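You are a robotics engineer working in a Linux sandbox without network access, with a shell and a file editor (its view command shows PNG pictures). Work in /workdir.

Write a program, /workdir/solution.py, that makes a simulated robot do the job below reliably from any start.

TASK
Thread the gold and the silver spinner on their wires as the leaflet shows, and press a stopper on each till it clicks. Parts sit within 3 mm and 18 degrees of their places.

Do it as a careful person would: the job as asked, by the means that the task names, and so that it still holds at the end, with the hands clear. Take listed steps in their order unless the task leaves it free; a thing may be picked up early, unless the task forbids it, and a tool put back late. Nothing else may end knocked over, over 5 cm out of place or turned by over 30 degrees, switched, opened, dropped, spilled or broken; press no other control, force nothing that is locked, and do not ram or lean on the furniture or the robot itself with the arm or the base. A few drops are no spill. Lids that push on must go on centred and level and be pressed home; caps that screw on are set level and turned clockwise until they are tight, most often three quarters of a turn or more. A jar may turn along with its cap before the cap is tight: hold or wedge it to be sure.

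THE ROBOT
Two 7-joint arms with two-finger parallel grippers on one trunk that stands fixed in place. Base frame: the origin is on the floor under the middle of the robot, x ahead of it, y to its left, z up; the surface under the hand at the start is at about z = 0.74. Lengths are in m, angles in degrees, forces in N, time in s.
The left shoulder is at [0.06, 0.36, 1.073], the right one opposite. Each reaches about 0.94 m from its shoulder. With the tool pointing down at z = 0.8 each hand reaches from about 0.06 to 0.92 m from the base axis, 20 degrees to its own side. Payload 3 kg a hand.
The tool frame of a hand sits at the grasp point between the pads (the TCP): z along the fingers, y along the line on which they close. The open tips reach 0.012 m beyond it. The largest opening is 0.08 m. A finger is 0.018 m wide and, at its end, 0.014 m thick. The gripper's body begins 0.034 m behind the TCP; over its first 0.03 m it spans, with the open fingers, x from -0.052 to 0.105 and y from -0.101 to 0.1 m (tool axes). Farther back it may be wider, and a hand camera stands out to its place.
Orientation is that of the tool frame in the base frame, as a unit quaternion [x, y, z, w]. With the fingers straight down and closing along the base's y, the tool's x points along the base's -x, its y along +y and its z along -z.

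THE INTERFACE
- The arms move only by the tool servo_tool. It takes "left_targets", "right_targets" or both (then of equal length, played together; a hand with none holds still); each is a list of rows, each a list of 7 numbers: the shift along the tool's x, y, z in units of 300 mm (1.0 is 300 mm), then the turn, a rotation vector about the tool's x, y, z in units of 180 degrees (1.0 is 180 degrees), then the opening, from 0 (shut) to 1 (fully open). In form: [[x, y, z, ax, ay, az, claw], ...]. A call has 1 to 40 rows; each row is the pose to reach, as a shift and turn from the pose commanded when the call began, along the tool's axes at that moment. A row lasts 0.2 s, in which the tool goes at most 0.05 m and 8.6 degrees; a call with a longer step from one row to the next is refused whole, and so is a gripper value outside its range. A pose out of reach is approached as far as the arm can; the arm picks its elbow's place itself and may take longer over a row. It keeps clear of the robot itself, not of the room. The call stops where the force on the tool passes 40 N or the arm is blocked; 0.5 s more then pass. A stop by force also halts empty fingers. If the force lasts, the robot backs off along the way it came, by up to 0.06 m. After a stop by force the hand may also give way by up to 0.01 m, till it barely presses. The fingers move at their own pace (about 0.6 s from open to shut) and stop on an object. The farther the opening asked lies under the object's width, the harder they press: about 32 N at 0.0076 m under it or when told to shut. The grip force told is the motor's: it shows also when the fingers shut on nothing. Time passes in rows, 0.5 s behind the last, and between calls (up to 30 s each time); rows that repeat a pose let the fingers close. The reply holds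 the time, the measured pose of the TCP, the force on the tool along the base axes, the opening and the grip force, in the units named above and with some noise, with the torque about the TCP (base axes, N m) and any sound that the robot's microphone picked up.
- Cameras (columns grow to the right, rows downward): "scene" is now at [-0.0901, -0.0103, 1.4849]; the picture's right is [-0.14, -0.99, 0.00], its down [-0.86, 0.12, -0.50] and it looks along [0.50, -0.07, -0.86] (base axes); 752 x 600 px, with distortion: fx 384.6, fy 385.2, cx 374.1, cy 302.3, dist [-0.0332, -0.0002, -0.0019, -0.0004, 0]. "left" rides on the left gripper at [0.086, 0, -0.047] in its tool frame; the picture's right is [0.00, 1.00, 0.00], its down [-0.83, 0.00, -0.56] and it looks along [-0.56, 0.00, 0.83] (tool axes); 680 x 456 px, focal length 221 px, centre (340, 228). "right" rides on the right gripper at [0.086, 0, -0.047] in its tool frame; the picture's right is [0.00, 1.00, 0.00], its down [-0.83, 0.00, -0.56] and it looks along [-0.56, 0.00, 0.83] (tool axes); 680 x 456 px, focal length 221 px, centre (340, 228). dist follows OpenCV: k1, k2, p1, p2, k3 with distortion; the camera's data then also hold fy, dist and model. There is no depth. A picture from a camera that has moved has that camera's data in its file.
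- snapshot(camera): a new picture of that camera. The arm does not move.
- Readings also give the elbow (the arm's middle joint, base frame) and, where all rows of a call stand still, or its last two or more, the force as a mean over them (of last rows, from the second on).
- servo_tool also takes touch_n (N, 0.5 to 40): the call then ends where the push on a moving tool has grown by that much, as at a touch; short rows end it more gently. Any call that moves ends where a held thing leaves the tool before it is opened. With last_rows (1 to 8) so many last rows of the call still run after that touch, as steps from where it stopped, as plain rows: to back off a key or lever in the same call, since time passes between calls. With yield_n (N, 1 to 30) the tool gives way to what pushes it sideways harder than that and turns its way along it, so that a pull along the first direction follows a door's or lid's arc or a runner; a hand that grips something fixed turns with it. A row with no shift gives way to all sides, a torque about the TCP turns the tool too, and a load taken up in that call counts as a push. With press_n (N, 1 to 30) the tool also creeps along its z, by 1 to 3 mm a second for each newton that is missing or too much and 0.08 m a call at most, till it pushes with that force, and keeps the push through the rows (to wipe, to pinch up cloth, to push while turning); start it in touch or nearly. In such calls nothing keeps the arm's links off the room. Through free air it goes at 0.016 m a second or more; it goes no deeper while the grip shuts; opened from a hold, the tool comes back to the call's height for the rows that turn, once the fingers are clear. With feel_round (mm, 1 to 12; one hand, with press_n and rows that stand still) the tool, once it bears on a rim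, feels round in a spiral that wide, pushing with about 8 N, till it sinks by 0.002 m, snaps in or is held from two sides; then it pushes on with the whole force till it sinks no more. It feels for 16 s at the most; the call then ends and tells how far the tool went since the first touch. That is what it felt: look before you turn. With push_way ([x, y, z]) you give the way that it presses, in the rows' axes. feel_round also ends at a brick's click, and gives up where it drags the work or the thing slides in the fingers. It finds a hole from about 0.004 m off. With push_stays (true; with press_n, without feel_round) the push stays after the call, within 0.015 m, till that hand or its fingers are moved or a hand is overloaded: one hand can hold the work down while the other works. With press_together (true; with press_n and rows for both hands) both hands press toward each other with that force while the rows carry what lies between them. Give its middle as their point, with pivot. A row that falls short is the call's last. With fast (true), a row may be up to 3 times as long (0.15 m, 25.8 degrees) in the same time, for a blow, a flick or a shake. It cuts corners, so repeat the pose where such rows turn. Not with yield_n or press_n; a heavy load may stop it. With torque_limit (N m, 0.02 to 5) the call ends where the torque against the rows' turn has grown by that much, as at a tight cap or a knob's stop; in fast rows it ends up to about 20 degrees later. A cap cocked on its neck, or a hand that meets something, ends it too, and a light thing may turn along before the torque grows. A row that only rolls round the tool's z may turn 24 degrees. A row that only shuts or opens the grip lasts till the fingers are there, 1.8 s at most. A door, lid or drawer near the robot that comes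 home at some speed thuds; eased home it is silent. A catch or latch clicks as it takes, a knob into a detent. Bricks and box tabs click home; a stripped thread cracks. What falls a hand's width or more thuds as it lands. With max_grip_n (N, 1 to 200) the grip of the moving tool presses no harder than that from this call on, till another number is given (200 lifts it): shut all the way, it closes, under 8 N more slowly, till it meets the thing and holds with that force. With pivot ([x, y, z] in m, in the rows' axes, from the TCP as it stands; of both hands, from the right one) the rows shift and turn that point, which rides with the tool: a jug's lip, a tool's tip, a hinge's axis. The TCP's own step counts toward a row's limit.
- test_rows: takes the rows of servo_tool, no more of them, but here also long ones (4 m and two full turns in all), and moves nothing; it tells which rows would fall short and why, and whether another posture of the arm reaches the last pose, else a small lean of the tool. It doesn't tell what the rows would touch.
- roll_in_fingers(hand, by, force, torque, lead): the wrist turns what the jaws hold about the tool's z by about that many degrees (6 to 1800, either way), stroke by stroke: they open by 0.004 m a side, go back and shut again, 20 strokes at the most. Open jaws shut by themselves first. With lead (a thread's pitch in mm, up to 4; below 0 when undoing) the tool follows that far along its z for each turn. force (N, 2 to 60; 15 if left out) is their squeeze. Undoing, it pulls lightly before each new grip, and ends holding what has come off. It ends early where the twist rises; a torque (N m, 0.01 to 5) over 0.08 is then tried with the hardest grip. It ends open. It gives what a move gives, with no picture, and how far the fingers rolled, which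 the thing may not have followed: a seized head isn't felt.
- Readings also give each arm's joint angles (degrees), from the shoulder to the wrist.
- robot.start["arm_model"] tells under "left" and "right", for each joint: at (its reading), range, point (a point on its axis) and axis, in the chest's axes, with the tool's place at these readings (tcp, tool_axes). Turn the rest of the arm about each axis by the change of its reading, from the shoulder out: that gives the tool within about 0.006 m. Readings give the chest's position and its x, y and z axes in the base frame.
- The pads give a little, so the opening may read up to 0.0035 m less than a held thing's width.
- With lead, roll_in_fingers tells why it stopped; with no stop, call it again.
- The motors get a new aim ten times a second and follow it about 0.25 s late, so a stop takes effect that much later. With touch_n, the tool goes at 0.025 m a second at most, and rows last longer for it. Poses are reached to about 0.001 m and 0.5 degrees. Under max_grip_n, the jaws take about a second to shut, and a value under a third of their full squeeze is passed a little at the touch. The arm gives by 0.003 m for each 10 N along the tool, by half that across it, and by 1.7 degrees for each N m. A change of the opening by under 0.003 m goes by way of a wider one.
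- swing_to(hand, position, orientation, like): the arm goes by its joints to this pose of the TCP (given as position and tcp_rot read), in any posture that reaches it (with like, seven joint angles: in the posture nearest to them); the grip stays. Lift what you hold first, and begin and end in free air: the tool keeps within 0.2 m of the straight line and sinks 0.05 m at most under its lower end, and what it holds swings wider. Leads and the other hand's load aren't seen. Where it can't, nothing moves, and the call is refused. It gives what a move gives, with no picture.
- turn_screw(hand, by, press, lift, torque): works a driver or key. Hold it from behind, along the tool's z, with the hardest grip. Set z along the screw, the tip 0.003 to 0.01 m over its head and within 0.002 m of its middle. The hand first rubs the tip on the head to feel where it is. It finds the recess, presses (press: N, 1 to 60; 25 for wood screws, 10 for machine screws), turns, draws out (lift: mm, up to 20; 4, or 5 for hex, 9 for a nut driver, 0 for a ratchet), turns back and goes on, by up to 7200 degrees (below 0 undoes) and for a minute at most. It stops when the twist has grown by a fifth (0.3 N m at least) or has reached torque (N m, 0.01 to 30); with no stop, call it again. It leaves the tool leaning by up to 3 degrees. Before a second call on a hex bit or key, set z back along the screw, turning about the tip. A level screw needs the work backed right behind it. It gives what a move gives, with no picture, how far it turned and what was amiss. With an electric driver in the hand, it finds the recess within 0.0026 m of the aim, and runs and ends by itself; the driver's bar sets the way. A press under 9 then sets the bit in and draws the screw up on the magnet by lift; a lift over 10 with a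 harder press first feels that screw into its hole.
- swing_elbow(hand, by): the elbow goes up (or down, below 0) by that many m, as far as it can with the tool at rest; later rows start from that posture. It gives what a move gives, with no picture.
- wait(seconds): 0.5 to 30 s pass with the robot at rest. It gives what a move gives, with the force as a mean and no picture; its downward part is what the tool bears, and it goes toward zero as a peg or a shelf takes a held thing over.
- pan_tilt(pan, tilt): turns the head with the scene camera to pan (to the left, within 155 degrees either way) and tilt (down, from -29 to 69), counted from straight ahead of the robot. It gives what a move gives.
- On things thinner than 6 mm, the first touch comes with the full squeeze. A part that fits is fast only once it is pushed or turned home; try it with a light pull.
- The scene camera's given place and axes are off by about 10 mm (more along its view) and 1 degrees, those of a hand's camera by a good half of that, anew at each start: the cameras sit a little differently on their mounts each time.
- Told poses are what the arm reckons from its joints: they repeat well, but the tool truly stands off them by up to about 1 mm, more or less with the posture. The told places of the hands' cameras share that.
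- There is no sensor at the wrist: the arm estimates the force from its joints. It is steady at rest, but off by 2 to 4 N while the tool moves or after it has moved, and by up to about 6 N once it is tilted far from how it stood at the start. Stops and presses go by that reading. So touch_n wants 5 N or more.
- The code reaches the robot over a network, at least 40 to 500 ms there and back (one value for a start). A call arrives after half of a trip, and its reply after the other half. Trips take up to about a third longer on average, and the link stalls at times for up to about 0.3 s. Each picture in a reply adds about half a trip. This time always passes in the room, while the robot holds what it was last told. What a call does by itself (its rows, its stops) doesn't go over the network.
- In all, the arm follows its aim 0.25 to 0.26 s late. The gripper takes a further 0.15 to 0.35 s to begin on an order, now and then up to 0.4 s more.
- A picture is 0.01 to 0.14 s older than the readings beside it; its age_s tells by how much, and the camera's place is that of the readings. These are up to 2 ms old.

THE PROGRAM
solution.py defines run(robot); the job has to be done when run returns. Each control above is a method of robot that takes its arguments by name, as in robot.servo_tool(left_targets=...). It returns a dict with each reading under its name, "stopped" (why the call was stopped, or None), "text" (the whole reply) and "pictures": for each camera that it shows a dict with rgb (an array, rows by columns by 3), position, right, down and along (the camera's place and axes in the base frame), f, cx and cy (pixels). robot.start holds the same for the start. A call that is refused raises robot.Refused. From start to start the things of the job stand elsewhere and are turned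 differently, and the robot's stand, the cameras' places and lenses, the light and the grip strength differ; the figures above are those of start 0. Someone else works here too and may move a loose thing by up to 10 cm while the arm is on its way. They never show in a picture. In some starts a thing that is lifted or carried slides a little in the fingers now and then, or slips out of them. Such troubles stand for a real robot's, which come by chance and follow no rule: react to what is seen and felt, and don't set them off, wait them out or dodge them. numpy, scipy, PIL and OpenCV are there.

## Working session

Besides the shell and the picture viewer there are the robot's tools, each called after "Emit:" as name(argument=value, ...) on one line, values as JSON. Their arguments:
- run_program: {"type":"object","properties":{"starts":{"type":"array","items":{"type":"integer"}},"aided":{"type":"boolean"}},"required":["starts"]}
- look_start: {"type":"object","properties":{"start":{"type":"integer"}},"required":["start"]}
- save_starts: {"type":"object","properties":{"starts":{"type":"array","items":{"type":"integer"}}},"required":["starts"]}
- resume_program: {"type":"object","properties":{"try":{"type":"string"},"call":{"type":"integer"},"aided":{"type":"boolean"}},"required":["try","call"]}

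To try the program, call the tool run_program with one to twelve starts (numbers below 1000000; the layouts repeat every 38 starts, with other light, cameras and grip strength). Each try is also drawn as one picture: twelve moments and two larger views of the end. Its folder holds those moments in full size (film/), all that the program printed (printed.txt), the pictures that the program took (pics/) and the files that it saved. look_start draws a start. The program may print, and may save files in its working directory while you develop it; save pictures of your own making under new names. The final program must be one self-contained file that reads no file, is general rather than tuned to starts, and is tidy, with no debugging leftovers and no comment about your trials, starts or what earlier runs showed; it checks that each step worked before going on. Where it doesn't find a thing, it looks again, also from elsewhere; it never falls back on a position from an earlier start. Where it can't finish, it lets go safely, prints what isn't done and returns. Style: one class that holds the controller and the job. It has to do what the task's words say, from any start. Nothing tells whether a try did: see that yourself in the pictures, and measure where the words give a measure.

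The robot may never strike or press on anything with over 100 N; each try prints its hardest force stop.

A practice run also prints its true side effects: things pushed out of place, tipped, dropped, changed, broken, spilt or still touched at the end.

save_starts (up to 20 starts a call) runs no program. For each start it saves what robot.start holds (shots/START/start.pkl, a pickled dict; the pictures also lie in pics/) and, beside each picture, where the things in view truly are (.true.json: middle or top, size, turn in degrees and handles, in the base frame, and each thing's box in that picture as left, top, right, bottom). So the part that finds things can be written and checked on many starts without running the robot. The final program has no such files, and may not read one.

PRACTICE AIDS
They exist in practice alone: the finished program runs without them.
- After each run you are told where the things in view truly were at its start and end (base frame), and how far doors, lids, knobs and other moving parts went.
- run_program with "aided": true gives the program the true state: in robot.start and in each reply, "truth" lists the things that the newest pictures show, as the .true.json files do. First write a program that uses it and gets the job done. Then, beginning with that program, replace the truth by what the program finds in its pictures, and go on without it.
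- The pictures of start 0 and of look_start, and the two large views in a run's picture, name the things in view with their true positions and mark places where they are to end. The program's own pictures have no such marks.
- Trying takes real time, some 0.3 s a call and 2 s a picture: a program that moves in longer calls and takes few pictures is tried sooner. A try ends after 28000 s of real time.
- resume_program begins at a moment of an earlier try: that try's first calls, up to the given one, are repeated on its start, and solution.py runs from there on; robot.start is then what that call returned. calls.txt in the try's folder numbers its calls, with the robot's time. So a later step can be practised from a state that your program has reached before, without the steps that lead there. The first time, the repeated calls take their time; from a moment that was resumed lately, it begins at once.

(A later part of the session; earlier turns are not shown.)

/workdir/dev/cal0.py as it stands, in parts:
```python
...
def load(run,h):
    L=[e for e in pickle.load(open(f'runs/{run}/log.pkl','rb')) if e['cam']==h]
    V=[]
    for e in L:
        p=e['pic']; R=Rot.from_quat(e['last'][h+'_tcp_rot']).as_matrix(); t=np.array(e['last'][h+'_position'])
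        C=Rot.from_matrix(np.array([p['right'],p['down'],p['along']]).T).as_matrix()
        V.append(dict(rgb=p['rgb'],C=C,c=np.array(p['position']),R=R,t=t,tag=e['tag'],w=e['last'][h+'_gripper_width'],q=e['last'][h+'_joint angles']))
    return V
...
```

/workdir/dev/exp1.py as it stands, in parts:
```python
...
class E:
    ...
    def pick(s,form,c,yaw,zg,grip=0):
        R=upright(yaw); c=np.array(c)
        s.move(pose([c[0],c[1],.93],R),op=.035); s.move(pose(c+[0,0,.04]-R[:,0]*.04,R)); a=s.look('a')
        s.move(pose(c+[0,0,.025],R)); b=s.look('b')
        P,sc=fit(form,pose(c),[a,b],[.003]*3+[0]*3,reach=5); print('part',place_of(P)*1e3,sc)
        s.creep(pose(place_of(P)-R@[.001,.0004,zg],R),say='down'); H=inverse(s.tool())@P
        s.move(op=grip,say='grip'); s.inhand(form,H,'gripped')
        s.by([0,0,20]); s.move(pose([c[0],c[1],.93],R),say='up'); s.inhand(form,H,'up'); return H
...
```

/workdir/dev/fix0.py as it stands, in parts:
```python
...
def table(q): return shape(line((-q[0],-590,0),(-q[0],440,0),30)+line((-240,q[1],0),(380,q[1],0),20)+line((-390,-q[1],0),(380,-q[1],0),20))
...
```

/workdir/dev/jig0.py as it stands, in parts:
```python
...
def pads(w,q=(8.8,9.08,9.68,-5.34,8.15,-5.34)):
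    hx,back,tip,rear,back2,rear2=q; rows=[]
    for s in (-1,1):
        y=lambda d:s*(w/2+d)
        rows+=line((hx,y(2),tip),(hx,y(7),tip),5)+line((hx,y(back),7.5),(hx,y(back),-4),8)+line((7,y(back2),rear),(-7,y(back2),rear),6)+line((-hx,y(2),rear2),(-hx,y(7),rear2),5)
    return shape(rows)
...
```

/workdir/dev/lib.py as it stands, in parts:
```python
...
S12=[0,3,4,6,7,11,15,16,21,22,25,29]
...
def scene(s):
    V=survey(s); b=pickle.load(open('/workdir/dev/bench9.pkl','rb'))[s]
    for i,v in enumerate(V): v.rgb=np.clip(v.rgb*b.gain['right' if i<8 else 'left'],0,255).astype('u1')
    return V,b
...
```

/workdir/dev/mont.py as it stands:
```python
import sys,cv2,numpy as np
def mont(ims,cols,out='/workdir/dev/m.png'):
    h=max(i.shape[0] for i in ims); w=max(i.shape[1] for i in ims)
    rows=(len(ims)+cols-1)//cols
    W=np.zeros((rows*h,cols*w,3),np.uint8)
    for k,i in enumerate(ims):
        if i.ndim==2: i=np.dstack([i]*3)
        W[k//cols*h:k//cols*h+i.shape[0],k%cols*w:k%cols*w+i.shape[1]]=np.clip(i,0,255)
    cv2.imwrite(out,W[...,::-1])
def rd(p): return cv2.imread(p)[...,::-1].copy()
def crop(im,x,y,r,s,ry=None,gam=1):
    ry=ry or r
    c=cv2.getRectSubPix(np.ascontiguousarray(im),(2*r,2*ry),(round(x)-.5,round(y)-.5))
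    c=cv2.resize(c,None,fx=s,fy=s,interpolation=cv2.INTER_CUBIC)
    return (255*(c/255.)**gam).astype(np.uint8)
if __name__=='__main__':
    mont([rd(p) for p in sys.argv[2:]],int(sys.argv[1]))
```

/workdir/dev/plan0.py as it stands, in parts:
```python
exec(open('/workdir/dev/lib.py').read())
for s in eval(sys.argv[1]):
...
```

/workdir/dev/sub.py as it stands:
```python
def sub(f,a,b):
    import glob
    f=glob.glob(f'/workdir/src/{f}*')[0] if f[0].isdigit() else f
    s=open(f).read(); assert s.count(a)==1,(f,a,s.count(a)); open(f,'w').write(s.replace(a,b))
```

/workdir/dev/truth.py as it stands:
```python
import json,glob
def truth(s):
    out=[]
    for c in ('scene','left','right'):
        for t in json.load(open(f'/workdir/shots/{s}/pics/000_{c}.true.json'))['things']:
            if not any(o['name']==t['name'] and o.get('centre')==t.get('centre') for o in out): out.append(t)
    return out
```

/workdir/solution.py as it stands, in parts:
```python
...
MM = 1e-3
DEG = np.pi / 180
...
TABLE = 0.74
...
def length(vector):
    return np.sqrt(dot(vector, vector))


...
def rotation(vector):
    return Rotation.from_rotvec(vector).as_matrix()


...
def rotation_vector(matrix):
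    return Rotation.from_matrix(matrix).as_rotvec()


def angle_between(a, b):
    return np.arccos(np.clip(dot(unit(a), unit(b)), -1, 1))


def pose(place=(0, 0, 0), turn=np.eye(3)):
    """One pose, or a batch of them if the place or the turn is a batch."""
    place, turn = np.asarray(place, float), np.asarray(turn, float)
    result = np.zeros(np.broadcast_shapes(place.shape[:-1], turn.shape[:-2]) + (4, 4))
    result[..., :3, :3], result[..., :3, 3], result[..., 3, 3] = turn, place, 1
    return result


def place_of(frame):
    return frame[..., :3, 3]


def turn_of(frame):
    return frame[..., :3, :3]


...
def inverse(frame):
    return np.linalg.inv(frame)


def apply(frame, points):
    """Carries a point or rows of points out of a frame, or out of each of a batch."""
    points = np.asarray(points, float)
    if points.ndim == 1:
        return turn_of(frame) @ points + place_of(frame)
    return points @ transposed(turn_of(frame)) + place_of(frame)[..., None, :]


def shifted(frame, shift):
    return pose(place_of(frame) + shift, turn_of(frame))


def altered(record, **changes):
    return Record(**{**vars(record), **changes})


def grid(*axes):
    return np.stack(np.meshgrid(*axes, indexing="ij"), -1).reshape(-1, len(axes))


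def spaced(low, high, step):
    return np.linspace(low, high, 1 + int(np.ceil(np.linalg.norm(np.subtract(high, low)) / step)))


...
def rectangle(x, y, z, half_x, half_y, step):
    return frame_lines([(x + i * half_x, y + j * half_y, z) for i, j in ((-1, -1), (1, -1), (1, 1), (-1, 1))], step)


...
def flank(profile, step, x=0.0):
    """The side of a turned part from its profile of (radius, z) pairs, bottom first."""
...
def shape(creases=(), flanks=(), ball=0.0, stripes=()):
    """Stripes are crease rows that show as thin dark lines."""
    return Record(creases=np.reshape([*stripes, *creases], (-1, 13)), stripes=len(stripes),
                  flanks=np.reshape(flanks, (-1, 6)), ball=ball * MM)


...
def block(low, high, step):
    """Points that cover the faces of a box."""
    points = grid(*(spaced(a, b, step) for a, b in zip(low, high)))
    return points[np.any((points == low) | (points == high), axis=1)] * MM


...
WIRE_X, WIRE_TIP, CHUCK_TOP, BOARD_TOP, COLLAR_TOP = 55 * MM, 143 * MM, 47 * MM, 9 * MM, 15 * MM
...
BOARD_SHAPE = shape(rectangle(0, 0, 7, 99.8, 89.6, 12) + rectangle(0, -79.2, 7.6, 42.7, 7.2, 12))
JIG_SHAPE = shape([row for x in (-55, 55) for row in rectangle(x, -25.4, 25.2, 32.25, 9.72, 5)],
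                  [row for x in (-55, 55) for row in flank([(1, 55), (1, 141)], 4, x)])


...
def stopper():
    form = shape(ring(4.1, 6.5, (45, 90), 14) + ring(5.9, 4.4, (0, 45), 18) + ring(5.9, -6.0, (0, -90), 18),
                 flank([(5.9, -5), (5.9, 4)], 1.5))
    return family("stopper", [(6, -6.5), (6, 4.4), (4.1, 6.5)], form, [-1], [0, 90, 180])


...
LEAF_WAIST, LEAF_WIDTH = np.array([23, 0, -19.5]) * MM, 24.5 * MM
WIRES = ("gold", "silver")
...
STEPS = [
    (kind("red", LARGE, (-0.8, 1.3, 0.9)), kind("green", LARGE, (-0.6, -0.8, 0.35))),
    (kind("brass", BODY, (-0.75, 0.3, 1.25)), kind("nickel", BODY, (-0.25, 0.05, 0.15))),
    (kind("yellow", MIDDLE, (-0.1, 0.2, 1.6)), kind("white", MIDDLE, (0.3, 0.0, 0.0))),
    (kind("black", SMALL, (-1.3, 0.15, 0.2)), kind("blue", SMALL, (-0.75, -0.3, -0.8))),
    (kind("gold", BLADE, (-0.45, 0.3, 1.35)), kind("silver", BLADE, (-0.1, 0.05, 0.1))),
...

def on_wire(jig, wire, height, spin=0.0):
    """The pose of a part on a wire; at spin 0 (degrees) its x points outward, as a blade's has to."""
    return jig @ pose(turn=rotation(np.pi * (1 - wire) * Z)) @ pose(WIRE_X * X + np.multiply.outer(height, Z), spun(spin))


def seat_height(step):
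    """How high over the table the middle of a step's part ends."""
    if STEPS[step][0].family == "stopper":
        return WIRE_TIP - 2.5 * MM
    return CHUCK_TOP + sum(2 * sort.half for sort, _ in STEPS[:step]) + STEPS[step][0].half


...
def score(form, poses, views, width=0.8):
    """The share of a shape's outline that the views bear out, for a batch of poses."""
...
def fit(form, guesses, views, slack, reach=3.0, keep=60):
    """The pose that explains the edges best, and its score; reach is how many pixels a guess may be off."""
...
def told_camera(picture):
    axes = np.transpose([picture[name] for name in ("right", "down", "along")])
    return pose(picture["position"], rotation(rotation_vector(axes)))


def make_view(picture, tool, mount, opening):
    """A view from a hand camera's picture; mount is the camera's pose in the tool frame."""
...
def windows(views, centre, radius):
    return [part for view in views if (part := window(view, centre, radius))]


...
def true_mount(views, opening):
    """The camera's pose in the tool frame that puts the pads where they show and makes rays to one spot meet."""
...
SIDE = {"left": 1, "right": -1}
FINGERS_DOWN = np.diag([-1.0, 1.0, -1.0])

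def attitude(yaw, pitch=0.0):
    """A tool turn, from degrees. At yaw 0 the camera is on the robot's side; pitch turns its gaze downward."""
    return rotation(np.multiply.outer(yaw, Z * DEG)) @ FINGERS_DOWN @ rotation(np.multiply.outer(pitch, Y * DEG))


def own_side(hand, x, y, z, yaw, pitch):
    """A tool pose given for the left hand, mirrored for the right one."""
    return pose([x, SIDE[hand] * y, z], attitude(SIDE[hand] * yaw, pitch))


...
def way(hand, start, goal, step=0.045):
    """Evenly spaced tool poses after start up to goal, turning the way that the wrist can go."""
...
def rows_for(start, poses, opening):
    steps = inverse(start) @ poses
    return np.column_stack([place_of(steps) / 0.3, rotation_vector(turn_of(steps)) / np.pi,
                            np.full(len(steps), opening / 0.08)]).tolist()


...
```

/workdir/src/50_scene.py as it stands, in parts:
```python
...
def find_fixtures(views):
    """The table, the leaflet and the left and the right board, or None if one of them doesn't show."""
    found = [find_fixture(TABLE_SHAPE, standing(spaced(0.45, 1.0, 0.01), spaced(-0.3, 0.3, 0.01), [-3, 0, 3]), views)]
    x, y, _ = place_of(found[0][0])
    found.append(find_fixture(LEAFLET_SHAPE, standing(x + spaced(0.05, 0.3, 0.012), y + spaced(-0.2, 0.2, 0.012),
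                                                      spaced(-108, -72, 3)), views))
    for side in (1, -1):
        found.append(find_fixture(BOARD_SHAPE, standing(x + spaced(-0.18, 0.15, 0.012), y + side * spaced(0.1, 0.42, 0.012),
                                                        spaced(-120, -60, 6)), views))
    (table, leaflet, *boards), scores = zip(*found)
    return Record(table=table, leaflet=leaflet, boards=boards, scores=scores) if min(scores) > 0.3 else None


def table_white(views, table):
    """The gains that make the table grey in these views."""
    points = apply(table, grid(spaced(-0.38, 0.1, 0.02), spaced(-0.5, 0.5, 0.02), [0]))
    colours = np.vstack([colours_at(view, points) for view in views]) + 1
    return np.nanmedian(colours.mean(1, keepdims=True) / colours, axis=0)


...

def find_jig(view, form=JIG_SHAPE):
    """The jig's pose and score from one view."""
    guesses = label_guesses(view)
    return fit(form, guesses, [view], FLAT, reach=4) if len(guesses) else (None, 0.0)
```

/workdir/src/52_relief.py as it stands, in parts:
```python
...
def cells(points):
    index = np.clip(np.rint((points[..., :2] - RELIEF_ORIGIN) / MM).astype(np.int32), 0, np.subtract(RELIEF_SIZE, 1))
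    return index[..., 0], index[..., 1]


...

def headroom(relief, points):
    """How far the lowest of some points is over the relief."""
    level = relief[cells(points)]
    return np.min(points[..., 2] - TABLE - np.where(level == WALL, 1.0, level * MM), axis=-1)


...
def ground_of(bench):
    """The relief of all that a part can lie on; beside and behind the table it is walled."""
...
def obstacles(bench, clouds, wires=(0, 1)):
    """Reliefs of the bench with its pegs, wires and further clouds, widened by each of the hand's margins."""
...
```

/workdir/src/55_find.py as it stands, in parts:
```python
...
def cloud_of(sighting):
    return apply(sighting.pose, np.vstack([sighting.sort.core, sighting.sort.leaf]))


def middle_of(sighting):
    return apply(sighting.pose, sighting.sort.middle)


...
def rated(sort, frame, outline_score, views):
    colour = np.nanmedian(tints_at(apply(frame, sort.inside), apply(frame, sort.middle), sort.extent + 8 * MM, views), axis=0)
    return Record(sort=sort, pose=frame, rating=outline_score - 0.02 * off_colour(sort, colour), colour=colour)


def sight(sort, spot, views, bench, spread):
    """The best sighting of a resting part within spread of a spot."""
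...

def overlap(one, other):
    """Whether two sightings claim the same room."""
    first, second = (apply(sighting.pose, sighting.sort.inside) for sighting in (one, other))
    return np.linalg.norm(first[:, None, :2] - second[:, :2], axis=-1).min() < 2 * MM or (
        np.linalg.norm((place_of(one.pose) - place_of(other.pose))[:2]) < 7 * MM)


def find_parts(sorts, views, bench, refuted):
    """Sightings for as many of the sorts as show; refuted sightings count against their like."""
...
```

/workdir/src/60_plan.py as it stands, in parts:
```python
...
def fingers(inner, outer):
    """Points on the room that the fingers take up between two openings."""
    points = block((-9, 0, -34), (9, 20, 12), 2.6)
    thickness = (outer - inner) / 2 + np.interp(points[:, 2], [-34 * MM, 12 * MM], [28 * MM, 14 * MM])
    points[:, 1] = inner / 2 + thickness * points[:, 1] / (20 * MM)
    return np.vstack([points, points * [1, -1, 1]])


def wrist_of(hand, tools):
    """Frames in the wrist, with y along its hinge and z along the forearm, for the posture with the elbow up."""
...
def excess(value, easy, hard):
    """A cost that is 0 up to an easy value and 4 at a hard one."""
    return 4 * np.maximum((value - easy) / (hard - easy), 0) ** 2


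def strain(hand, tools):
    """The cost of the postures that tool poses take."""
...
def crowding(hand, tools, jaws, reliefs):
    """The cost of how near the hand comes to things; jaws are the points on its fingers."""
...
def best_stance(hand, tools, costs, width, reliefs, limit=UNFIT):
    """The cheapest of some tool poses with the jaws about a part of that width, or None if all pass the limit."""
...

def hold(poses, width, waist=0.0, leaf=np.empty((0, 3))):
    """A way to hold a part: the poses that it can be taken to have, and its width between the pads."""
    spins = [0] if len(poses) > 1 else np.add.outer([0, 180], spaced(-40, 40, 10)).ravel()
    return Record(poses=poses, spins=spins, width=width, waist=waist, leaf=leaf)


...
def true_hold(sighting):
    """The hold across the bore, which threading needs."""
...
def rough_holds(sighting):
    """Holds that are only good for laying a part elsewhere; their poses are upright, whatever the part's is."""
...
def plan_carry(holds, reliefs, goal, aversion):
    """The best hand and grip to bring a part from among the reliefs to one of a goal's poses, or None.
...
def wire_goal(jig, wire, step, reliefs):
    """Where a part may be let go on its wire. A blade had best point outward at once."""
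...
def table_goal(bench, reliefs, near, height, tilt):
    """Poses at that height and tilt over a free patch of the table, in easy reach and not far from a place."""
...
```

View /workdir/dev/m.png

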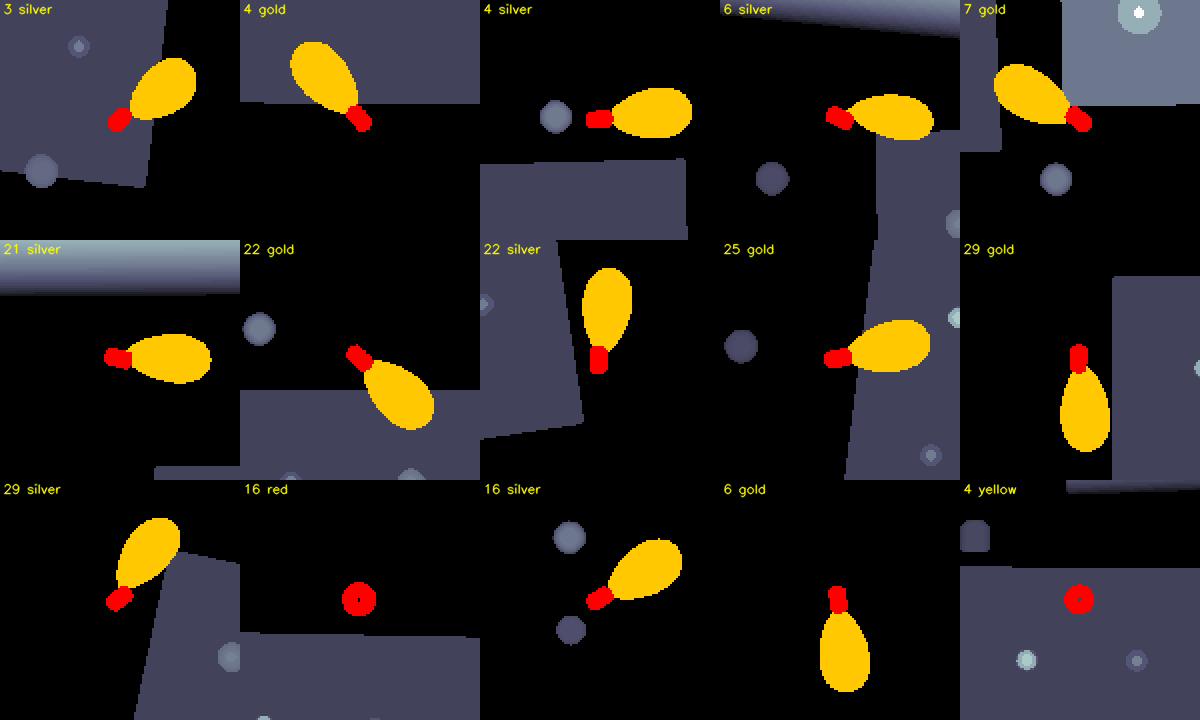

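```bash
cd /workdir; export OMP_NUM_THREADS=1; python - <<'E'
exec(open('dev/sub.py').read())
sub('25','''JIG_SHAPE = shape([row for x in (-55, 55) for row in rectangle(x, -25.4, 25.2, 32.25, 9.72, 5)],
                  [row for x in (-55, 55) for row in flank([(1, 55), (1, 141)], 4, x)])
''','''

def jig_shape(bare_from):
    """The jig's two labels, and its wires from the heights at which they are bare."""
    return shape([row for x in (-55, 55) for row in rectangle(x, -25.4, 25.2, 32.25, 9.72, 5)],
                 [row for x, low in zip((-55, 55), bare_from) if low < 138 * MM
                  for row in flank([(1, low / MM), (1, 141)], 3, x)])
''')
sub('50','def find_jig(view, form=JIG_SHAPE):','def find_jig(view, form):')
sub('50',', scores=scores)',')')
sub('52','''def headroom(relief, points):
    """How far the lowest of some points is over the relief."""
    level = relief[cells(points)]
    return np.min(points[..., 2] - TABLE - np.where(level == WALL, 1.0, level * MM), axis=-1)
''','''def clearances(relief, points):
    level = relief[cells(points)]
    return points[..., 2] - TABLE - np.where(level == WALL, 1.0, level * MM)


def headroom(relief, points):
    """How far the lowest of some points is over the relief."""
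    return clearances(relief, points).min(-1)
''')
sub('55','''def overlap(''','''def sight_on_wire(step, wire, jig, views):
    """The best sighting of a step's part on its wire, from a little under its seat to well over it."""
    sort = STEPS[step][wire]
    heights, spins = grid(seat_height(step) + spaced(-3, 15, 1.5) * MM, np.arange(0, 360, 5 if len(sort.leaf) else 360)).T
    near = windows(views, place_of(on_wire(jig, wire, heights.mean())), 2 * sort.extent + 20 * MM)
    frame, outline_score = fit(sort.shape, on_wire(jig, wire, heights, spins), near,
                               [0.3 * MM, 0.3 * MM, 2 * MM, 0.04, 0.04, 0.1], reach=2)
    return rated(sort, frame, outline_score, near)


def sight_in_hand(held, views):
    """Brings a sighting in the tool frame up to date: the part may have slid or turned between the pads."""
    sort = held.sort
    near = windows([altered(view, camera=inverse(view.tool) @ view.camera) for view in views], middle_of(held),
                   sort.extent + 15 * MM)
    pitches = [0] if sort.family == "bead" else spaced(-20, 20, 10)
    x, z, pitch = grid(spaced(-6, 6, 1.5), spaced(-6, 6, 1.5), pitches).T
    guesses = pose(place_of(held.pose) + (np.outer(x, X) + np.outer(z, Z)) * MM,
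                   rotation(np.outer(pitch, Y) * DEG) @ turn_of(held.pose))
    slack = [MM, 0.3 * MM, MM, 0.01, 0.08 * (len(pitches) > 1), 0.01]
    return rated(sort, *fit(sort.detail, guesses, near, slack), near)


def overlap(''')
sub('60','''def hold(poses''','''def bumps(hand, tools, opening, relief):
    """How many points of the hand, its load and the forearm come too near to the relief at these tool poses."""
    body = np.vstack([UPPER_HAND, block((-30, -15 - opening / 2 / MM, 0), (30, 15 + opening / 2 / MM, 40), 15)])
    return sum(np.count_nonzero(clearances(relief, points) < 15 * MM)
               for points in (apply(tools, body), apply(wrist_of(hand, tools), FOREARM)))


def plan_route(hand, start, goal, opening, relief):
    """Waypoints from one tool pose to another: straight up, across as high as need be, and straight down."""
    routes = []
    for detour, level in itertools.product(([], [own_side(hand, *HOME)]), spaced(min(start[2, 3], goal[2, 3]), 1.1, 0.025)):
        first, last = (shifted(end, max(level - end[2, 3], 0) * Z) for end in (start, goal))
        stops = [first, *(pose(place_of(via), turn_of(end)) for via in detour for end in (first, last)), last]
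        across = np.vstack([way(hand, one, other, 0.015) for one, other in itertools.pairwise(stops)])
        routes.append((bumps(hand, across, opening, relief), stops + [goal]))
        if routes[-1][0] == 0:
            break
    return min(routes, key=lambda route: route[0])[1]


def hold(poses''')
sub('40','''

def attitude(''','''# Tool poses of the left hand: x, y, z, yaw, pitch.
PARK, HOME = (0.36, 0.36, 1.17, 0, 0), (0.5, 0.2, 1.1, 0, 10)
SURVEY = [HOME, (0.5, 0.32, 0.96, 0, 0), (0.68, 0.33, 0.93, -80, 25), (0.7, 0.3, 0.93, -10, 10),
          (0.68, 0.15, 0.94, -60, -10), (0.7, 0.08, 0.93, 0, 15), (0.55, 0.12, 0.94, 50, 0), (0.5, 0.12, 0.96, 0, 10)]


def attitude(''')
E
cat > src/90_job.py <<'E'
# ---------------------------------------------------------------- the job

class SpinnerJob:
    """Drives the robot through the job. A step that doesn't work raises RuntimeError and is tried anew."""

    def __init__(self, robot):
        self.robot, self.reading = robot, robot.start
        self.mounts, self.gains = {}, dict.fromkeys(SIDE, 1.0)
        for self.hand in ("right", "left"):
            self.mounts[self.hand] = inverse(self.tool()) @ told_camera(robot.start["pictures"][self.hand])
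        self.opening = 0.08
        self.bench = None
        self.surveys = 0
        self.loose = []  # sightings of the parts that lie on the bench
        self.held = None  # the sighting, in the tool frame, of the part in the fingers
        self.stacks = ([], [])  # sightings, in the jig's frame, of the parts on each wire
        self.refuted = []  # sightings that a closer look didn't bear out
        self.unreached = []  # hands and the tool poses that they didn't get to

    # ------------------------------------------------------------ the controller

    def read(self, name):
        return np.array(self.reading[f"{self.hand}_{name}"])

    def tool(self):
        return pose(self.read("position"), Rotation.from_quat(self.read("tcp_rot")).as_matrix())

    def heard(self, sound):
        return sound in self.reading.get("heard", "")

    def play(self, poses, **options):
        rows = rows_for(self.tool(), np.array(poses), self.opening)
        self.reading = self.robot.servo_tool(**{f"{self.hand}_targets": rows}, **options)
        return not self.reading["stopped"]

    def move(self, goal, step=0.045, **options):
        """Goes straight to a tool pose and comes to rest; tells whether nothing stopped the hand."""
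        for _ in range(3):
            poses = way(self.hand, self.tool(), goal, step)
            if len(poses) <= 20:
                return self.play([*poses, goal, goal], **options)
            if not self.play(poses[:20], **options):
                break
        return False

    def reach(self, goal, step=0.045, **options):
        """Goes straight to a tool pose and makes sure that the hand got there."""
        if not (self.move(goal, step, **options) and self.is_at(goal, 5 * MM, 3)):
            self.unreached.append((self.hand, goal))
            raise RuntimeError(f"the {self.hand} hand didn't arrive ({self.reading['stopped'] or 'it fell short'})")

    def is_at(self, goal, distance, degrees):
        error = inverse(goal) @ self.tool()
        return length(place_of(error)) < distance and length(rotation_vector(turn_of(error))) < degrees * DEG

    def lift(self, height, step=0.01):
        return self.move(shifted(self.tool(), height * Z), step)

    def travel(self, goal):
        """Goes to a tool pose over whatever is in the way."""
        for stop in plan_route(self.hand, self.tool(), goal, self.opening, self.reliefs()[14])[:-1]:
            if not (self.is_at(stop, 3 * MM, 1) or np.allclose(stop, goal) or self.move(stop)):
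                raise RuntimeError(f"the {self.hand} hand was stopped on its way ({self.reading['stopped']})")
            self.check_hold()
        self.reach(goal)
        self.check_hold()

    def set_jaws(self, opening):
        self.opening = opening
        self.play([self.tool()] * 3)

    def check_hold(self):
        if self.held and self.read("gripper_width") < 3 * MM:
            name, self.held = self.held.sort.name, None
            raise RuntimeError(f"the {name} is not in the fingers")

    def let_go(self, opening):
        self.held = None
        self.set_jaws(opening)
        self.lift(30 * MM)

    def park(self):
        (self.travel if self.bench else self.move)(own_side(self.hand, *PARK))

    def use(self, hand):
        if hand != self.hand:
            self.park()
            self.hand = hand

    def look(self):
        picture = self.robot.snapshot(camera=self.hand)["pictures"][self.hand]
        return self.view_of(picture, self.tool())

    def view_of(self, picture, tool):
        rgb = np.uint8(np.minimum(picture["rgb"] * self.gains[self.hand], 255))
        return make_view({**picture, "rgb": rgb}, tool, self.mounts[self.hand], self.read("gripper_width"))

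    def aversion(self, hand, tools):
        """The cost of changing hands, of turning the tool, and of poses like those that weren't reached."""
        def turn_from(tool):
            return np.arccos(np.clip((np.sum(turn_of(tools) * turn_of(tool), axis=(-1, -2)) - 1) / 2, -1, 1)) / DEG

        costs = np.minimum(turn_from(self.tool()) / 100, 0.4) if hand == self.hand else 0.4
        for its_hand, tool in self.unreached:
            near = (its_hand == hand) & (length((place_of(tools) - place_of(tool))[..., :2]) < 0.03)
            costs = costs + near * excess(turn_from(tool), 20, 10)
        return costs

    def can_reach(self, hand, *goals):
        """Asks the robot whether a hand gets to these tool poses in turn, each from above."""
        start = self.tool() if hand == self.hand else own_side(hand, *PARK)
        poses = [start]
        for goal in goals:
            above = shifted(goal, max(0.95 - goal[2, 3], 0) * Z)
            poses += [*way(hand, poses[-1], above)[::-4][::-1], goal, above]
            if "fall short" in self.robot.test_rows(**{f"{hand}_targets": rows_for(start, np.array(poses[1:]), 0.04)})["text"]:
                self.unreached.append((hand, goal))
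                return False
        return True

    # ------------------------------------------------------------ knowing the bench

    def reliefs(self, without=None, wires=(0, 1)):
        clouds = [cloud_of(part) for part in self.loose if part is not without]
        clouds += [apply(self.bench.jig, cloud_of(part)) for stack in self.stacks for part in stack]
        return obstacles(self.bench, clouds, wires)

    def survey(self):
        """Looks the bench over with both hands, each time from somewhat other places, and finds what lies on it."""
        sway = np.sin(self.surveys * np.array([2.1, 4.0, 0, 1.3, 2.6])) * [0.02, 0.05, 0, 25, 8]
        self.surveys += 1
        views = []
        for hand in sorted(SIDE, key=lambda hand: (hand == self.hand) == (self.bench is None)):
            self.use(hand)
            self.opening = 0.08
            shots = []
            for station in SURVEY:
                (self.pass_by if self.bench else self.move)(own_side(hand, *(station + sway)))
                shots.append((self.robot.snapshot(camera=hand)["pictures"][hand], self.tool()))
            if not self.bench:
                self.mounts[hand] = true_mount([self.view_of(*shot) for shot in shots], self.opening)
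                self.gains[hand] *= table_white([self.view_of(*shot) for shot in shots])
            views += [self.view_of(*shot) for shot in shots]
        if not self.bench:
            self.find_bench(views)
        self.check_jig(views[-1])
        wanted = [sorts[wire] for wire in (0, 1) for sorts in STEPS[len(self.stacks[wire]):]]
        self.loose = find_parts(wanted, views, self.bench, self.refuted)

    def pass_by(self, station):
        """Goes as near to a place to look from as there is room for."""
        reliefs = self.reliefs()
        stations = way(self.hand, own_side(self.hand, *HOME), station, 0.02)
        stance = best_stance(self.hand, stations, np.linspace(1, 0, len(stations)), 0.066, reliefs)
        for stop in plan_route(self.hand, self.tool(), stance.tool, self.opening, reliefs[14]):
            if not self.is_at(stop, 3 * MM, 1):
                self.move(stop)

    def find_bench(self, views):
        bench = find_fixtures([view for k, view in enumerate(views) if k % len(SURVEY) in (0, 3, 5)])
        for view in reversed(views):
            jig, quality = find_jig(altered(view, marks={}), self.jig_form())
            if bench and quality > 0.5:
                self.bench = bench
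                return self.place_jig(jig)
        raise RuntimeError("the jig, the boards and the leaflet don't all show")

    def jig_form(self):
        return jig_shape([seat_height(len(stack) - 1) + 8 * MM if stack else 55 * MM for stack in self.stacks])

    def place_jig(self, jig):
        self.bench.jig = jig
        self.bench.ground = ground_of(self.bench)

    def check_jig(self, view):
        """Tells whether a view shows the jig elsewhere than it was, and takes note if so."""
        jig, quality = find_jig(view, self.jig_form())
        moved = quality > max(0.5, fit(self.jig_form(), self.bench.jig, [view], FLAT)[1] + 0.1)
        if moved:
            self.place_jig(jig)
        return moved

    def fit_jig(self, views):
        """Fits the jig's pose to close views; tells whether they show it where it was."""
        jig, quality = fit(self.jig_form(), self.bench.jig, views, [3 * MM, 3 * MM, 0, 0, 0, 2 * DEG], reach=4)
        if quality > 0.4:
            self.bench.jig = jig
        return quality > 0.4

    def seek_jig(self):
        """Looks for the jig from above until it shows."""
        x, y, _ = place_of(self.bench.jig)
        for yaw, back in ((0, 0.03), (-50, 0.08), (40, 0.08), (0, 0.15)):
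            self.pass_by(own_side(self.hand, max(x - back, 0.4), SIDE[self.hand] * y, 0.99, yaw, 15))
            view = self.look()
            if self.check_jig(view) or self.fit_jig([view]):
                return
        raise RuntimeError("the jig doesn't show")

    def locate(self, sort):
        """A sighting of a loose part of that sort; the bench is looked over anew if none is known."""
        for last in (False, False, True):
            parts = [part for part in self.loose if part.sort is sort]
            if parts:
                return max(parts, key=lambda part: part.rating)
            if not last:
                self.survey()
        raise LookupError(f"the {sort.name} isn't to be seen")

    def forget(self, part):
        self.loose = [other for other in self.loose if other is not part]

    # ------------------------------------------------------------ picking up

    def plan(self, part, holds, goal):
        """A way to carry a part to a goal that the robot says it can go, or None."""
        for _ in range(8):
            plan = plan_carry(holds, self.reliefs(without=part), goal, self.aversion)
            if not plan or self.can_reach(plan.hand, plan.pick.tool, plan.place.tool):
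                return plan
        return None

    def goal_on(self, wire):
        return wire_goal(self.bench.jig, wire, len(self.stacks[wire]), self.reliefs(wires=[1 - wire]))

    def choose_plan(self, part, wire):
        """The plan for a part: straight to its wire or, if it lies awkwardly, first to a free patch of the table."""
        direct = self.plan(part, [true_hold(part)], self.goal_on(wire))
        if direct and direct.pick.cost < 6:
            return altered(direct, direct=True)
        upturned = part.sort.family == "stopper" and part.pose[2, 2] < -0.7
        rough = self.plan(part, rough_holds(part), table_goal(self.bench, self.reliefs(), place_of(part.pose), 0.02,
                                                              90 * upturned))
        if rough and not (direct and direct.pick.cost < rough.pick.cost + 4):
            return altered(rough, direct=False)
        if direct:
            return altered(direct, direct=True)
        self.forget(part)
        raise RuntimeError(f"there is no way to grip the {part.sort.name}")

    def examine(self, part, plan, views):
        """Comes down toward a part, adding to the views of it, and brings its sighting up to date."""
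        if plan.hand != self.hand:
            views.clear()
        self.use(plan.hand)
        self.opening = 0.05
        self.travel(shifted(plan.pick.tool, 100 * MM * Z))
        for height in (100, 55, 20):
            if height < 100:
                self.reach(shifted(plan.pick.tool, height * MM * Z), 0.015)
            view = self.look()
            if height == 100 and self.check_jig(view):
                raise RuntimeError("the jig has been moved")
            views += windows([view], middle_of(part), part.sort.extent + 20 * MM)
            seen = sight(part.sort, middle_of(part), views, self.bench, 5 * MM)
            if seen.rating < 0.15:
                self.refuted.append(part)
                self.forget(part)
                raise RuntimeError(f"the {part.sort.name} isn't where it was seen")
        part.pose = seen.pose

    def pick_up(self, part, wire):
        """Grips a part and lifts it clear; returns the plan that the grip belongs to."""
        plan, views = self.choose_plan(part, wire), []
        for _ in range(3):
            self.examine(part, plan, views)
            plan = self.choose_plan(part, wire)
            above = shifted(plan.pick.tool, 20 * MM * Z)
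            if plan.hand == self.hand and self.is_at(above, 12 * MM, 17):
                break
        else:
            self.use(plan.hand)
            self.travel(above)
        self.opening = plan.pick.opening
        self.reach(above)
        self.reach(shifted(plan.pick.tool, 3 * MM * Z), 5 * MM, touch_n=8)
        self.move(plan.pick.tool, 1.5 * MM)
        self.set_jaws(0)
        self.forget(part)
        self.held = altered(part, pose=inverse(self.tool()) @ (plan.pick.tool @ inverse(plan.grip) if plan.direct else part.pose))
        self.check_hold()
        if plan.direct and abs(self.read("gripper_width") + 1.3 * MM - plan.width) > 2 * MM:
            self.let_go(plan.pick.opening)
            self.loose.append(part)
            raise RuntimeError(f"the fingers didn't close squarely on the {part.sort.name}")
        self.held.pose[1, 3] *= not plan.direct
        self.lift(25 * MM, 5 * MM)
        self.check_hold()
        return plan

    def set_down(self, tool):
        """Lays the held part on the table under a tool pose."""
        lowest = apply(tool, np.vstack([cloud_of(self.held), fingers(0, 0.03)]))[:, 2].min()
        landing = shifted(tool, (TABLE + MM - lowest) * Z)
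        self.travel(shifted(landing, 20 * MM * Z))
        self.move(landing, 4 * MM, touch_n=6)
        self.loose.append(altered(self.held, pose=self.tool() @ self.held.pose))
        self.let_go(self.read("gripper_width") + 14 * MM)

    # ------------------------------------------------------------ threading

    def aim(self, wire):
        """Brings the held part just over a wire's tip, measuring both; returns where to let it go."""
        sort = self.held.sort
        for _ in range(4):
            goal = self.goal_on(wire)
            tools = goal.poses @ inverse(self.held.pose)
            place = best_stance(self.hand, tools, strain(self.hand, tools) + self.aversion(self.hand, tools) + goal.costs,
                                2 * sort.radius, goal.reliefs)
            if not place:
                break
            if not self.can_reach(self.hand, place.tool):
                continue
            place.height, place.spin = goal.heights[place.index], goal.spins[place.index]
            self.travel(self.over_wire(wire, place, WIRE_TIP + sort.half + 45 * MM))
            views = [self.look()]
            if not self.fit_jig(views):
                if not self.check_jig(views[0]):
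                    self.seek_jig()
                continue
            self.held = sight_in_hand(self.held, views)
            self.reach(self.over_wire(wire, place, WIRE_TIP + sort.half + 9 * MM), 0.012)
            views.append(self.look())
            self.held = sight_in_hand(self.held, views[1:])
            if self.fit_jig(views):
                return place
        raise RuntimeError(f"the {sort.name} can't be brought over its wire")

    def over_wire(self, wire, place, height):
        """The tool pose that puts the held part on a wire's axis at that height."""
        return on_wire(self.bench.jig, wire, height, place.spin) @ inverse(self.held.pose)

    def creep(self, tools, most):
        """Steps through tool poses until something pushes back with that force or snaps; tells if nothing did."""
        self.move(tools[0], 3 * MM)
        rest = self.read("wrist_force")
        for tool in tools[1:]:
            self.move(tool, 2 * MM)
            push = self.read("wrist_force") - rest
            if max(push[2], length(push[:2]) / 1.5) > most or self.heard("snap"):
                return False
        return True

    def start_on_wire(self, wire):
        """Feels the held part's bore onto a wire; returns the tool pose and the opening to let it go with."""
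        place, sort = self.aim(wire), self.held.sort
        for along, across in ((0, 0), (1.8, 0), (-1.8, 0), (0, 1.8), (0, -1.8), (3.6, 0), (-3.6, 0)):
            sideways = self.tool()[:3, 1]
            offset = (along * np.cross(sideways, Z) + across * sideways) * MM
            heights = WIRE_TIP + sort.half + np.array([3, 0.5, -1.5, -3.5, -6, -8.5]) * MM
            if self.creep(shifted(self.over_wire(wire, place, heights[:5 if sort.family == "stopper" else 6]), offset), 4):
                return shifted(self.over_wire(wire, place, place.height), offset), place.opening
            self.move(shifted(self.over_wire(wire, place, heights[0] + 4 * MM), offset), 4 * MM)
            self.check_hold()
            self.held = sight_in_hand(self.held, [self.look()])
        raise RuntimeError(f"the {sort.name} doesn't go onto its wire")

    def thread(self, wire):
        """Slides the held part down a wire, or presses it on until it clicks if it is a stopper."""
        release, opening = self.start_on_wire(wire)
        if self.held.sort.family == "stopper":
            self.creep(shifted(release, np.outer(np.arange(2.5, -8, -1), MM * Z)), 15)
            if not self.heard("snap"):
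                self.lift(20 * MM)
                raise RuntimeError("the stopper didn't click")
        else:
            self.move(release, 4 * MM, touch_n=7)
        self.let_go(opening)

    def inspect(self, wire, step):
        """A sighting, in the jig's frame, of a step's part on its wire; None if it shows from none of three sides."""
        yaws, tried = np.arange(0, 360, 15), []
        for _ in range(3):
            tools = on_wire(self.bench.jig, wire, WIRE_TIP + 30 * MM) @ pose(turn=attitude(yaws))
            costs = strain(self.hand, tools) + self.aversion(self.hand, tools) + excess(np.cos(yaws * DEG), 0.3, 1.5)
            costs += sum(excess(np.cos((yaws - yaw) * DEG), 0.5, 1) for yaw in tried)
            stance = best_stance(self.hand, tools, costs, 0.036, self.reliefs(), np.inf)
            tried.append(yaws[stance.index])
            self.opening = 0.05
            self.travel(stance.tool)
            views = [self.look()]
            if not (self.fit_jig(views) or self.check_jig(views[0])):
                self.seek_jig()
                continue
            part = sight_on_wire(step, wire, self.bench.jig, views)
            if part.rating > 0.3:
                return altered(part, pose=inverse(self.bench.jig) @ part.pose)
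        return None

    def turn_blade(self, wire):
        """Swings a wire's blade round, with the open fingers as a fork, until it points outward."""
        for _ in range(7):
            blade = self.inspect(wire, BLADE_STEP)
            if not blade:
                break
            self.stacks[wire][BLADE_STEP] = blade
            leaf = apply(inverse(on_wire(np.eye(4), wire, 0)) @ blade.pose, LEAF_WAIST)
            spin = np.arctan2(leaf[1], leaf[0]) / DEG
            if abs(spin) < 6:
                return
            arc = on_wire(self.bench.jig, wire, blade.pose[2, 3], spaced(spin, spin - np.clip(spin, -90, 90) - 3 * np.sign(spin), 5))
            reliefs = self.reliefs(without=blade)
            forks = [(hand, arc @ pose(FORK, attitude(yaw))) for hand in SIDE for yaw in (0, 180)]
            costs = [np.max(strain(hand, tools) + self.aversion(hand, tools) + crowding(hand, tools, fingers(0.025, 0.036), reliefs))
                     for hand, tools in forks]
            hand, tools = forks[np.argmin(costs)]
            if min(costs) > UNFIT:
                break
            self.use(hand)
            self.opening = 0.036
            self.travel(shifted(tools[0], 45 * MM * Z))
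            self.reach(tools[0], 5 * MM, touch_n=7)
            self.set_jaws(0.025)
            self.play(tools, touch_n=8)
            self.let_go(0.036)
        raise RuntimeError(f"the {WIRES[wire]} blade doesn't point outward")

    def add_part(self, wire):
        """One try at putting the next part on a wire."""
        step = len(self.stacks[wire])
        sort = STEPS[step][wire]
        plan = self.pick_up(self.locate(sort), wire)
        if not plan.direct:
            return self.set_down(plan.place.tool)
        self.thread(wire)
        part = self.inspect(wire, step)
        if not part:
            raise RuntimeError(f"the {sort.name} isn't on its wire")
        self.stacks[wire].append(part)
        if step == BLADE_STEP:
            self.turn_blade(wire)

    def recover(self):
        """Gets the hand free and empty after a mishap."""
        self.lift(np.clip(0.95 - self.tool()[2, 3], 0, 0.05))
        if self.held:
            goal = table_goal(self.bench, self.reliefs(), place_of(self.tool()), 0.05, 0)
            tools = goal.poses @ pose(turn=FINGERS_DOWN)
            stance = best_stance(self.hand, tools, strain(self.hand, tools), 0.025, goal.reliefs, np.inf)
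            self.set_down(stance.tool)

    def run(self):
        abandoned = {}
        for step, wire in itertools.product(range(len(STEPS)), (0, 1)):
            for _ in range(8):
                if wire in abandoned or len(self.stacks[wire]) > step:
                    break
                try:
                    self.add_part(wire)
                except LookupError as trouble:
                    abandoned[wire] = trouble
                except (RuntimeError, self.robot.Refused) as trouble:
                    print(f"Trying again: {trouble}.")
                    self.recover()
            if len(self.stacks[wire]) <= step:
                abandoned.setdefault(wire, "too many tries")
        self.park()
        for wire, trouble in abandoned.items():
            print(f"Not done: the {WIRES[wire]} spinner, from step {len(self.stacks[wire]) + 1} on ({trouble}).")


def run(robot):
    SpinnerJob(robot).run()
E
python - <<'E'
exec(open('dev/sub.py').read())
sub('50','''def table_white(views, table):
    """The gains that make the table grey in these views."""
    points = apply(table, grid(spaced(-0.38, 0.1, 0.02), spaced(-0.5, 0.5, 0.02), [0]))''','''def table_white(views):
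    """The gains that make the table grey in these views."""
    points = grid(spaced(0.4, 0.8, 0.02), spaced(-0.52, 0.44, 0.02), [TABLE])''')
sub('27',''']


def on_wire''',''']
BLADE_STEP = 4
FORK = np.array([18, 0, -1]) * MM  # where the TCP is, in a blade's frame, when the fingers straddle its leaf


def on_wire''')
sub('90','for stack in self.stacks for part in stack]','for stack in self.stacks for part in stack if part is not without]')
exec(open('/workdir/dev/lib.py').read())
B=pickle.load(open('dev/bench9.pkl','rb'))
for s in S12: V=survey(s); print(s,table_white(V[:8])/B[s].gain['right'],table_white(V[8:])/B[s].gain['left'])
E
cat > dev/trace.py <<'E'


# ---- development tracing (not part of the final program)
import sys,pickle,time,functools,traceback,warnings
warnings.simplefilter('ignore',RuntimeWarning)
np.set_printoptions(precision=1,suppress=True,linewidth=200)
cv2.setNumThreads(1)
_J=None; _shots=[]; _n=[0]; _truth={}
def _log(*a): print('%4d %5.0f'%(_n[0],_J.reading['time_s'] if _J else 0),*a,flush=True)
def _p(P): return '%s t%.0f y%.0f'%(place_of(P)*1e3,angle_between(P[:3,2],Z)/DEG,np.arctan2(P[1,0],P[0,0])/DEG)
def _true(sort,near):
    c=[t for t in _truth.get('now',[]) if t['name'].replace('spinner ','').replace('wire ','grey ')==sort.name]
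    return min(c,key=lambda t:length(near-t['centre'])) if c else None
def _err(s,T=np.eye(4)):
    m=apply(T,middle_of(s)); t=_true(s.sort,m)
    return ' TRUE err %s t%d y%d'%((m-t['centre'])@turn_of(T)*1e3,t['tilt'],t['yaw']) if t else ''
def _wrap(name,say,cls=None):
    f=getattr(cls,name) if cls else globals()[name]
    @functools.wraps(f)
    def g(*a,**k):
        t0=time.process_time(); r=f(*a,**k); m=say(r,*a,**k)
        if m: _log(name,m,'(%.0fs)'%(time.process_time()-t0) if time.process_time()-t0>3 else '')
        return r
    setattr(cls,name,g) if cls else globals().__setitem__(name,g)
def _pitch(T): return round(np.arctan2(T[2,0],-T[2,2])/DEG)
def _dump(tag,**k): pickle.dump((tag,_n[0],k),open('log.pkl','ab'))
def _ss(s): return (s.sort.name,s.pose)
def _state(J): return dict(mounts=J.mounts,gains=J.gains,hand=J.hand,opening=J.opening,surveys=J.surveys,bench=J.bench and {k:v for k,v in vars(J.bench).items() if k!='ground'},loose=[_ss(s) for s in J.loose],stacks=[[_ss(s) for s in st] for st in J.stacks],held=J.held and _ss(J.held))
_wrap('plan_carry',lambda p,*a:'NONE' if not p else '%s c%.1f(%.1f,%.1f) p%d>%d w%d o%s'%(p.hand[0],p.cost,p.pick.cost,p.place.cost,_pitch(p.pick.tool),_pitch(p.place.tool),p.width*1e3,place_of(inverse(p.grip))[::2]*1e3))
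_wrap('sight',lambda s,*a:sys._getframe(2).f_code.co_name!='find_parts' and '%s %.2f %s%s'%(s.sort.name,s.rating,_p(s.pose),_err(s)))
_wrap('sight_on_wire',lambda s,step,w,*a:'%s %.2f dz%.1f %s%s'%(s.sort.name,s.rating,(s.pose[2,3]-TABLE-seat_height(step))*1e3,_p(s.pose),_err(s)))
_wrap('sight_in_hand',lambda s,h,*a:'%.2f moved %s turned %s%s'%(s.rating,(place_of(s.pose)-place_of(h.pose))*1e3,rotation_vector(turn_of(s.pose)@turn_of(h.pose).T)/DEG,_err(s,_J.tool())))
_wrap('find_parts',lambda F,W,*a:'%d of %d '%(len(F),len(W))+' '.join('%s:%.2f'%(f.sort.name[:4],f.rating) for f in F if f.rating<.45))
_wrap('place_jig',lambda r,J,jig:_p(jig),SpinnerJob)
_wrap('fit_jig',lambda r,J,v:'%s %.2f %s'%(r,score(J.jig_form(),J.bench.jig[None],v)[0],_p(J.bench.jig)),SpinnerJob)
_wrap('can_reach',lambda r,*a:not r and 'NO',SpinnerJob)
_wrap('set_jaws',lambda r,J,o:not o and 'width %.1f F%s'%(J.read('gripper_width')*1e3,J.read('wrist_force')),SpinnerJob)
class _Robot:
    def __init__(s,r): s.r=r; s.start=r.start; s.Refused=r.Refused; s.track=[]
    def __getattr__(s,name):
        def f(**k):
            r=getattr(s.r,name)(**k); _n[0]+=1
            if name=='snapshot':
                _truth['now']=r.get('truth',[]); p=r['pictures'][k['camera']]; fr=sys._getframe(1); fr=fr.f_back if fr.f_code.co_name=='look' else fr
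                _dump('shot',by=fr.f_code.co_name,picture={**p,'rgb':cv2.imencode('.png',p['rgb'])[1]},tool=_J.tool(),width=_J.read('gripper_width'),truth=_truth['now'],**_state(_J))
            elif name=='servo_tool':
                s.track.append((r[_J.hand+'_position'][2]*1e3,r[_J.hand+'_wrist_force']))
                if r['stopped'] or r.get('heard'): _log('  !',r['stopped'],r.get('heard'),np.array(r[_J.hand+'_position'])*1e3,r[_J.hand+'_wrist_force'])
            elif name=='test_rows' and 'short' in r['text']: _log('  ',r['text'][:150])
            return r
        return f
_creep=SpinnerJob.creep
def _c(J,*a,**k):
    J.robot.track=[]; r=_creep(J,*a,**k); T=J.robot.track; _log('creep',r,' '.join('%.1f:%.0f/%.0f'%(z,f[2]-T[0][1][2],length(np.subtract(f,T[0][1])[:2])) for z,f in T)); return r
SpinnerJob.creep=_c
_add=SpinnerJob.add_part
def _a(J,wire):
    _log('=====',STEPS[len(J.stacks[wire])][wire].name); _dump('state',time=J.reading['time_s'],at=J.reading['left_position']+J.reading['right_position'],**_state(J)); return _add(J,wire)
SpinnerJob.add_part=_a
def _restore(J,k):
    K={s.name:s for st in STEPS for s in st}; S=lambda a:Record(sort=K[a[0]],pose=a[1],rating=.5)
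    J.mounts,J.gains,J.hand,J.opening,J.surveys=k['mounts'],k['gains'],k['hand'],k['opening'],k['surveys']
    J.bench=Record(**k['bench']); J.place_jig(J.bench.jig); J.loose=[S(a) for a in k['loose']]; J.stacks=tuple([S(a) for a in st] for st in k['stacks']); J.held=k['held'] and S(k['held'])
def _records(path):
    with open(path,'rb') as f:
        while f.peek(1): yield pickle.load(f)
def _main(J): J.run()
def run(robot):
    global _J
    out=sys.stdout; sys.stdout=open('out.txt','w'); _J=J=SpinnerJob(_Robot(robot))
    try:
        if robot.start['time_s']>1:
            import glob
            at=robot.start['left_position']+robot.start['right_position']
            C=[(length(np.subtract(k['at'],at)),n,k) for d in open('/workdir/dev/resume.txt').read().split() for t,n,k in _records(f'/workdir/runs/{d}/log.pkl') if t=='state']
            d,_n[0],k=min(C,key=lambda c:c[0]); _log('resumed',d); _restore(J,k)
        _main(J)
    except Exception: print(traceback.format_exc()); print('CRASH',traceback.format_exc()[-300:],file=out)
    finally: _log('END cpu %.0f'%time.process_time(),[len(s) for s in J.stacks]); _dump('state',time=J.reading['time_s'],at=J.reading['left_position']+J.reading['right_position'],**_state(J)); sys.stdout=out
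E
cat src/*.py dev/trace.py > solution.py; python -m pyflakes solution.py 2>&1 | head
```

```text
0 [1. 1. 1.] [1. 1. 1.]
3 [1. 1. 1.] [1. 1. 1.]
4 [0.99 1.   1.01] [0.99 1.   1.01]
6 [1. 1. 1.] [1. 1. 1.]
7 [1. 1. 1.] [1. 1. 1.]
11 [0.99 1.   1.01] [0.99 1.   1.01]
15 [0.99 1.   1.01] [0.99 1.   1.01]
16 [1. 1. 1.] [1. 1. 1.]
21 [1. 1. 1.] [1. 1. 1.]
22 [1. 1. 1.] [1. 1. 1.]
25 [1. 1. 1.] [1.01 1.   0.99]
29 [1. 1. 1.] [1.01 1.   0.99]
python3.13: No module named pyflakes
```

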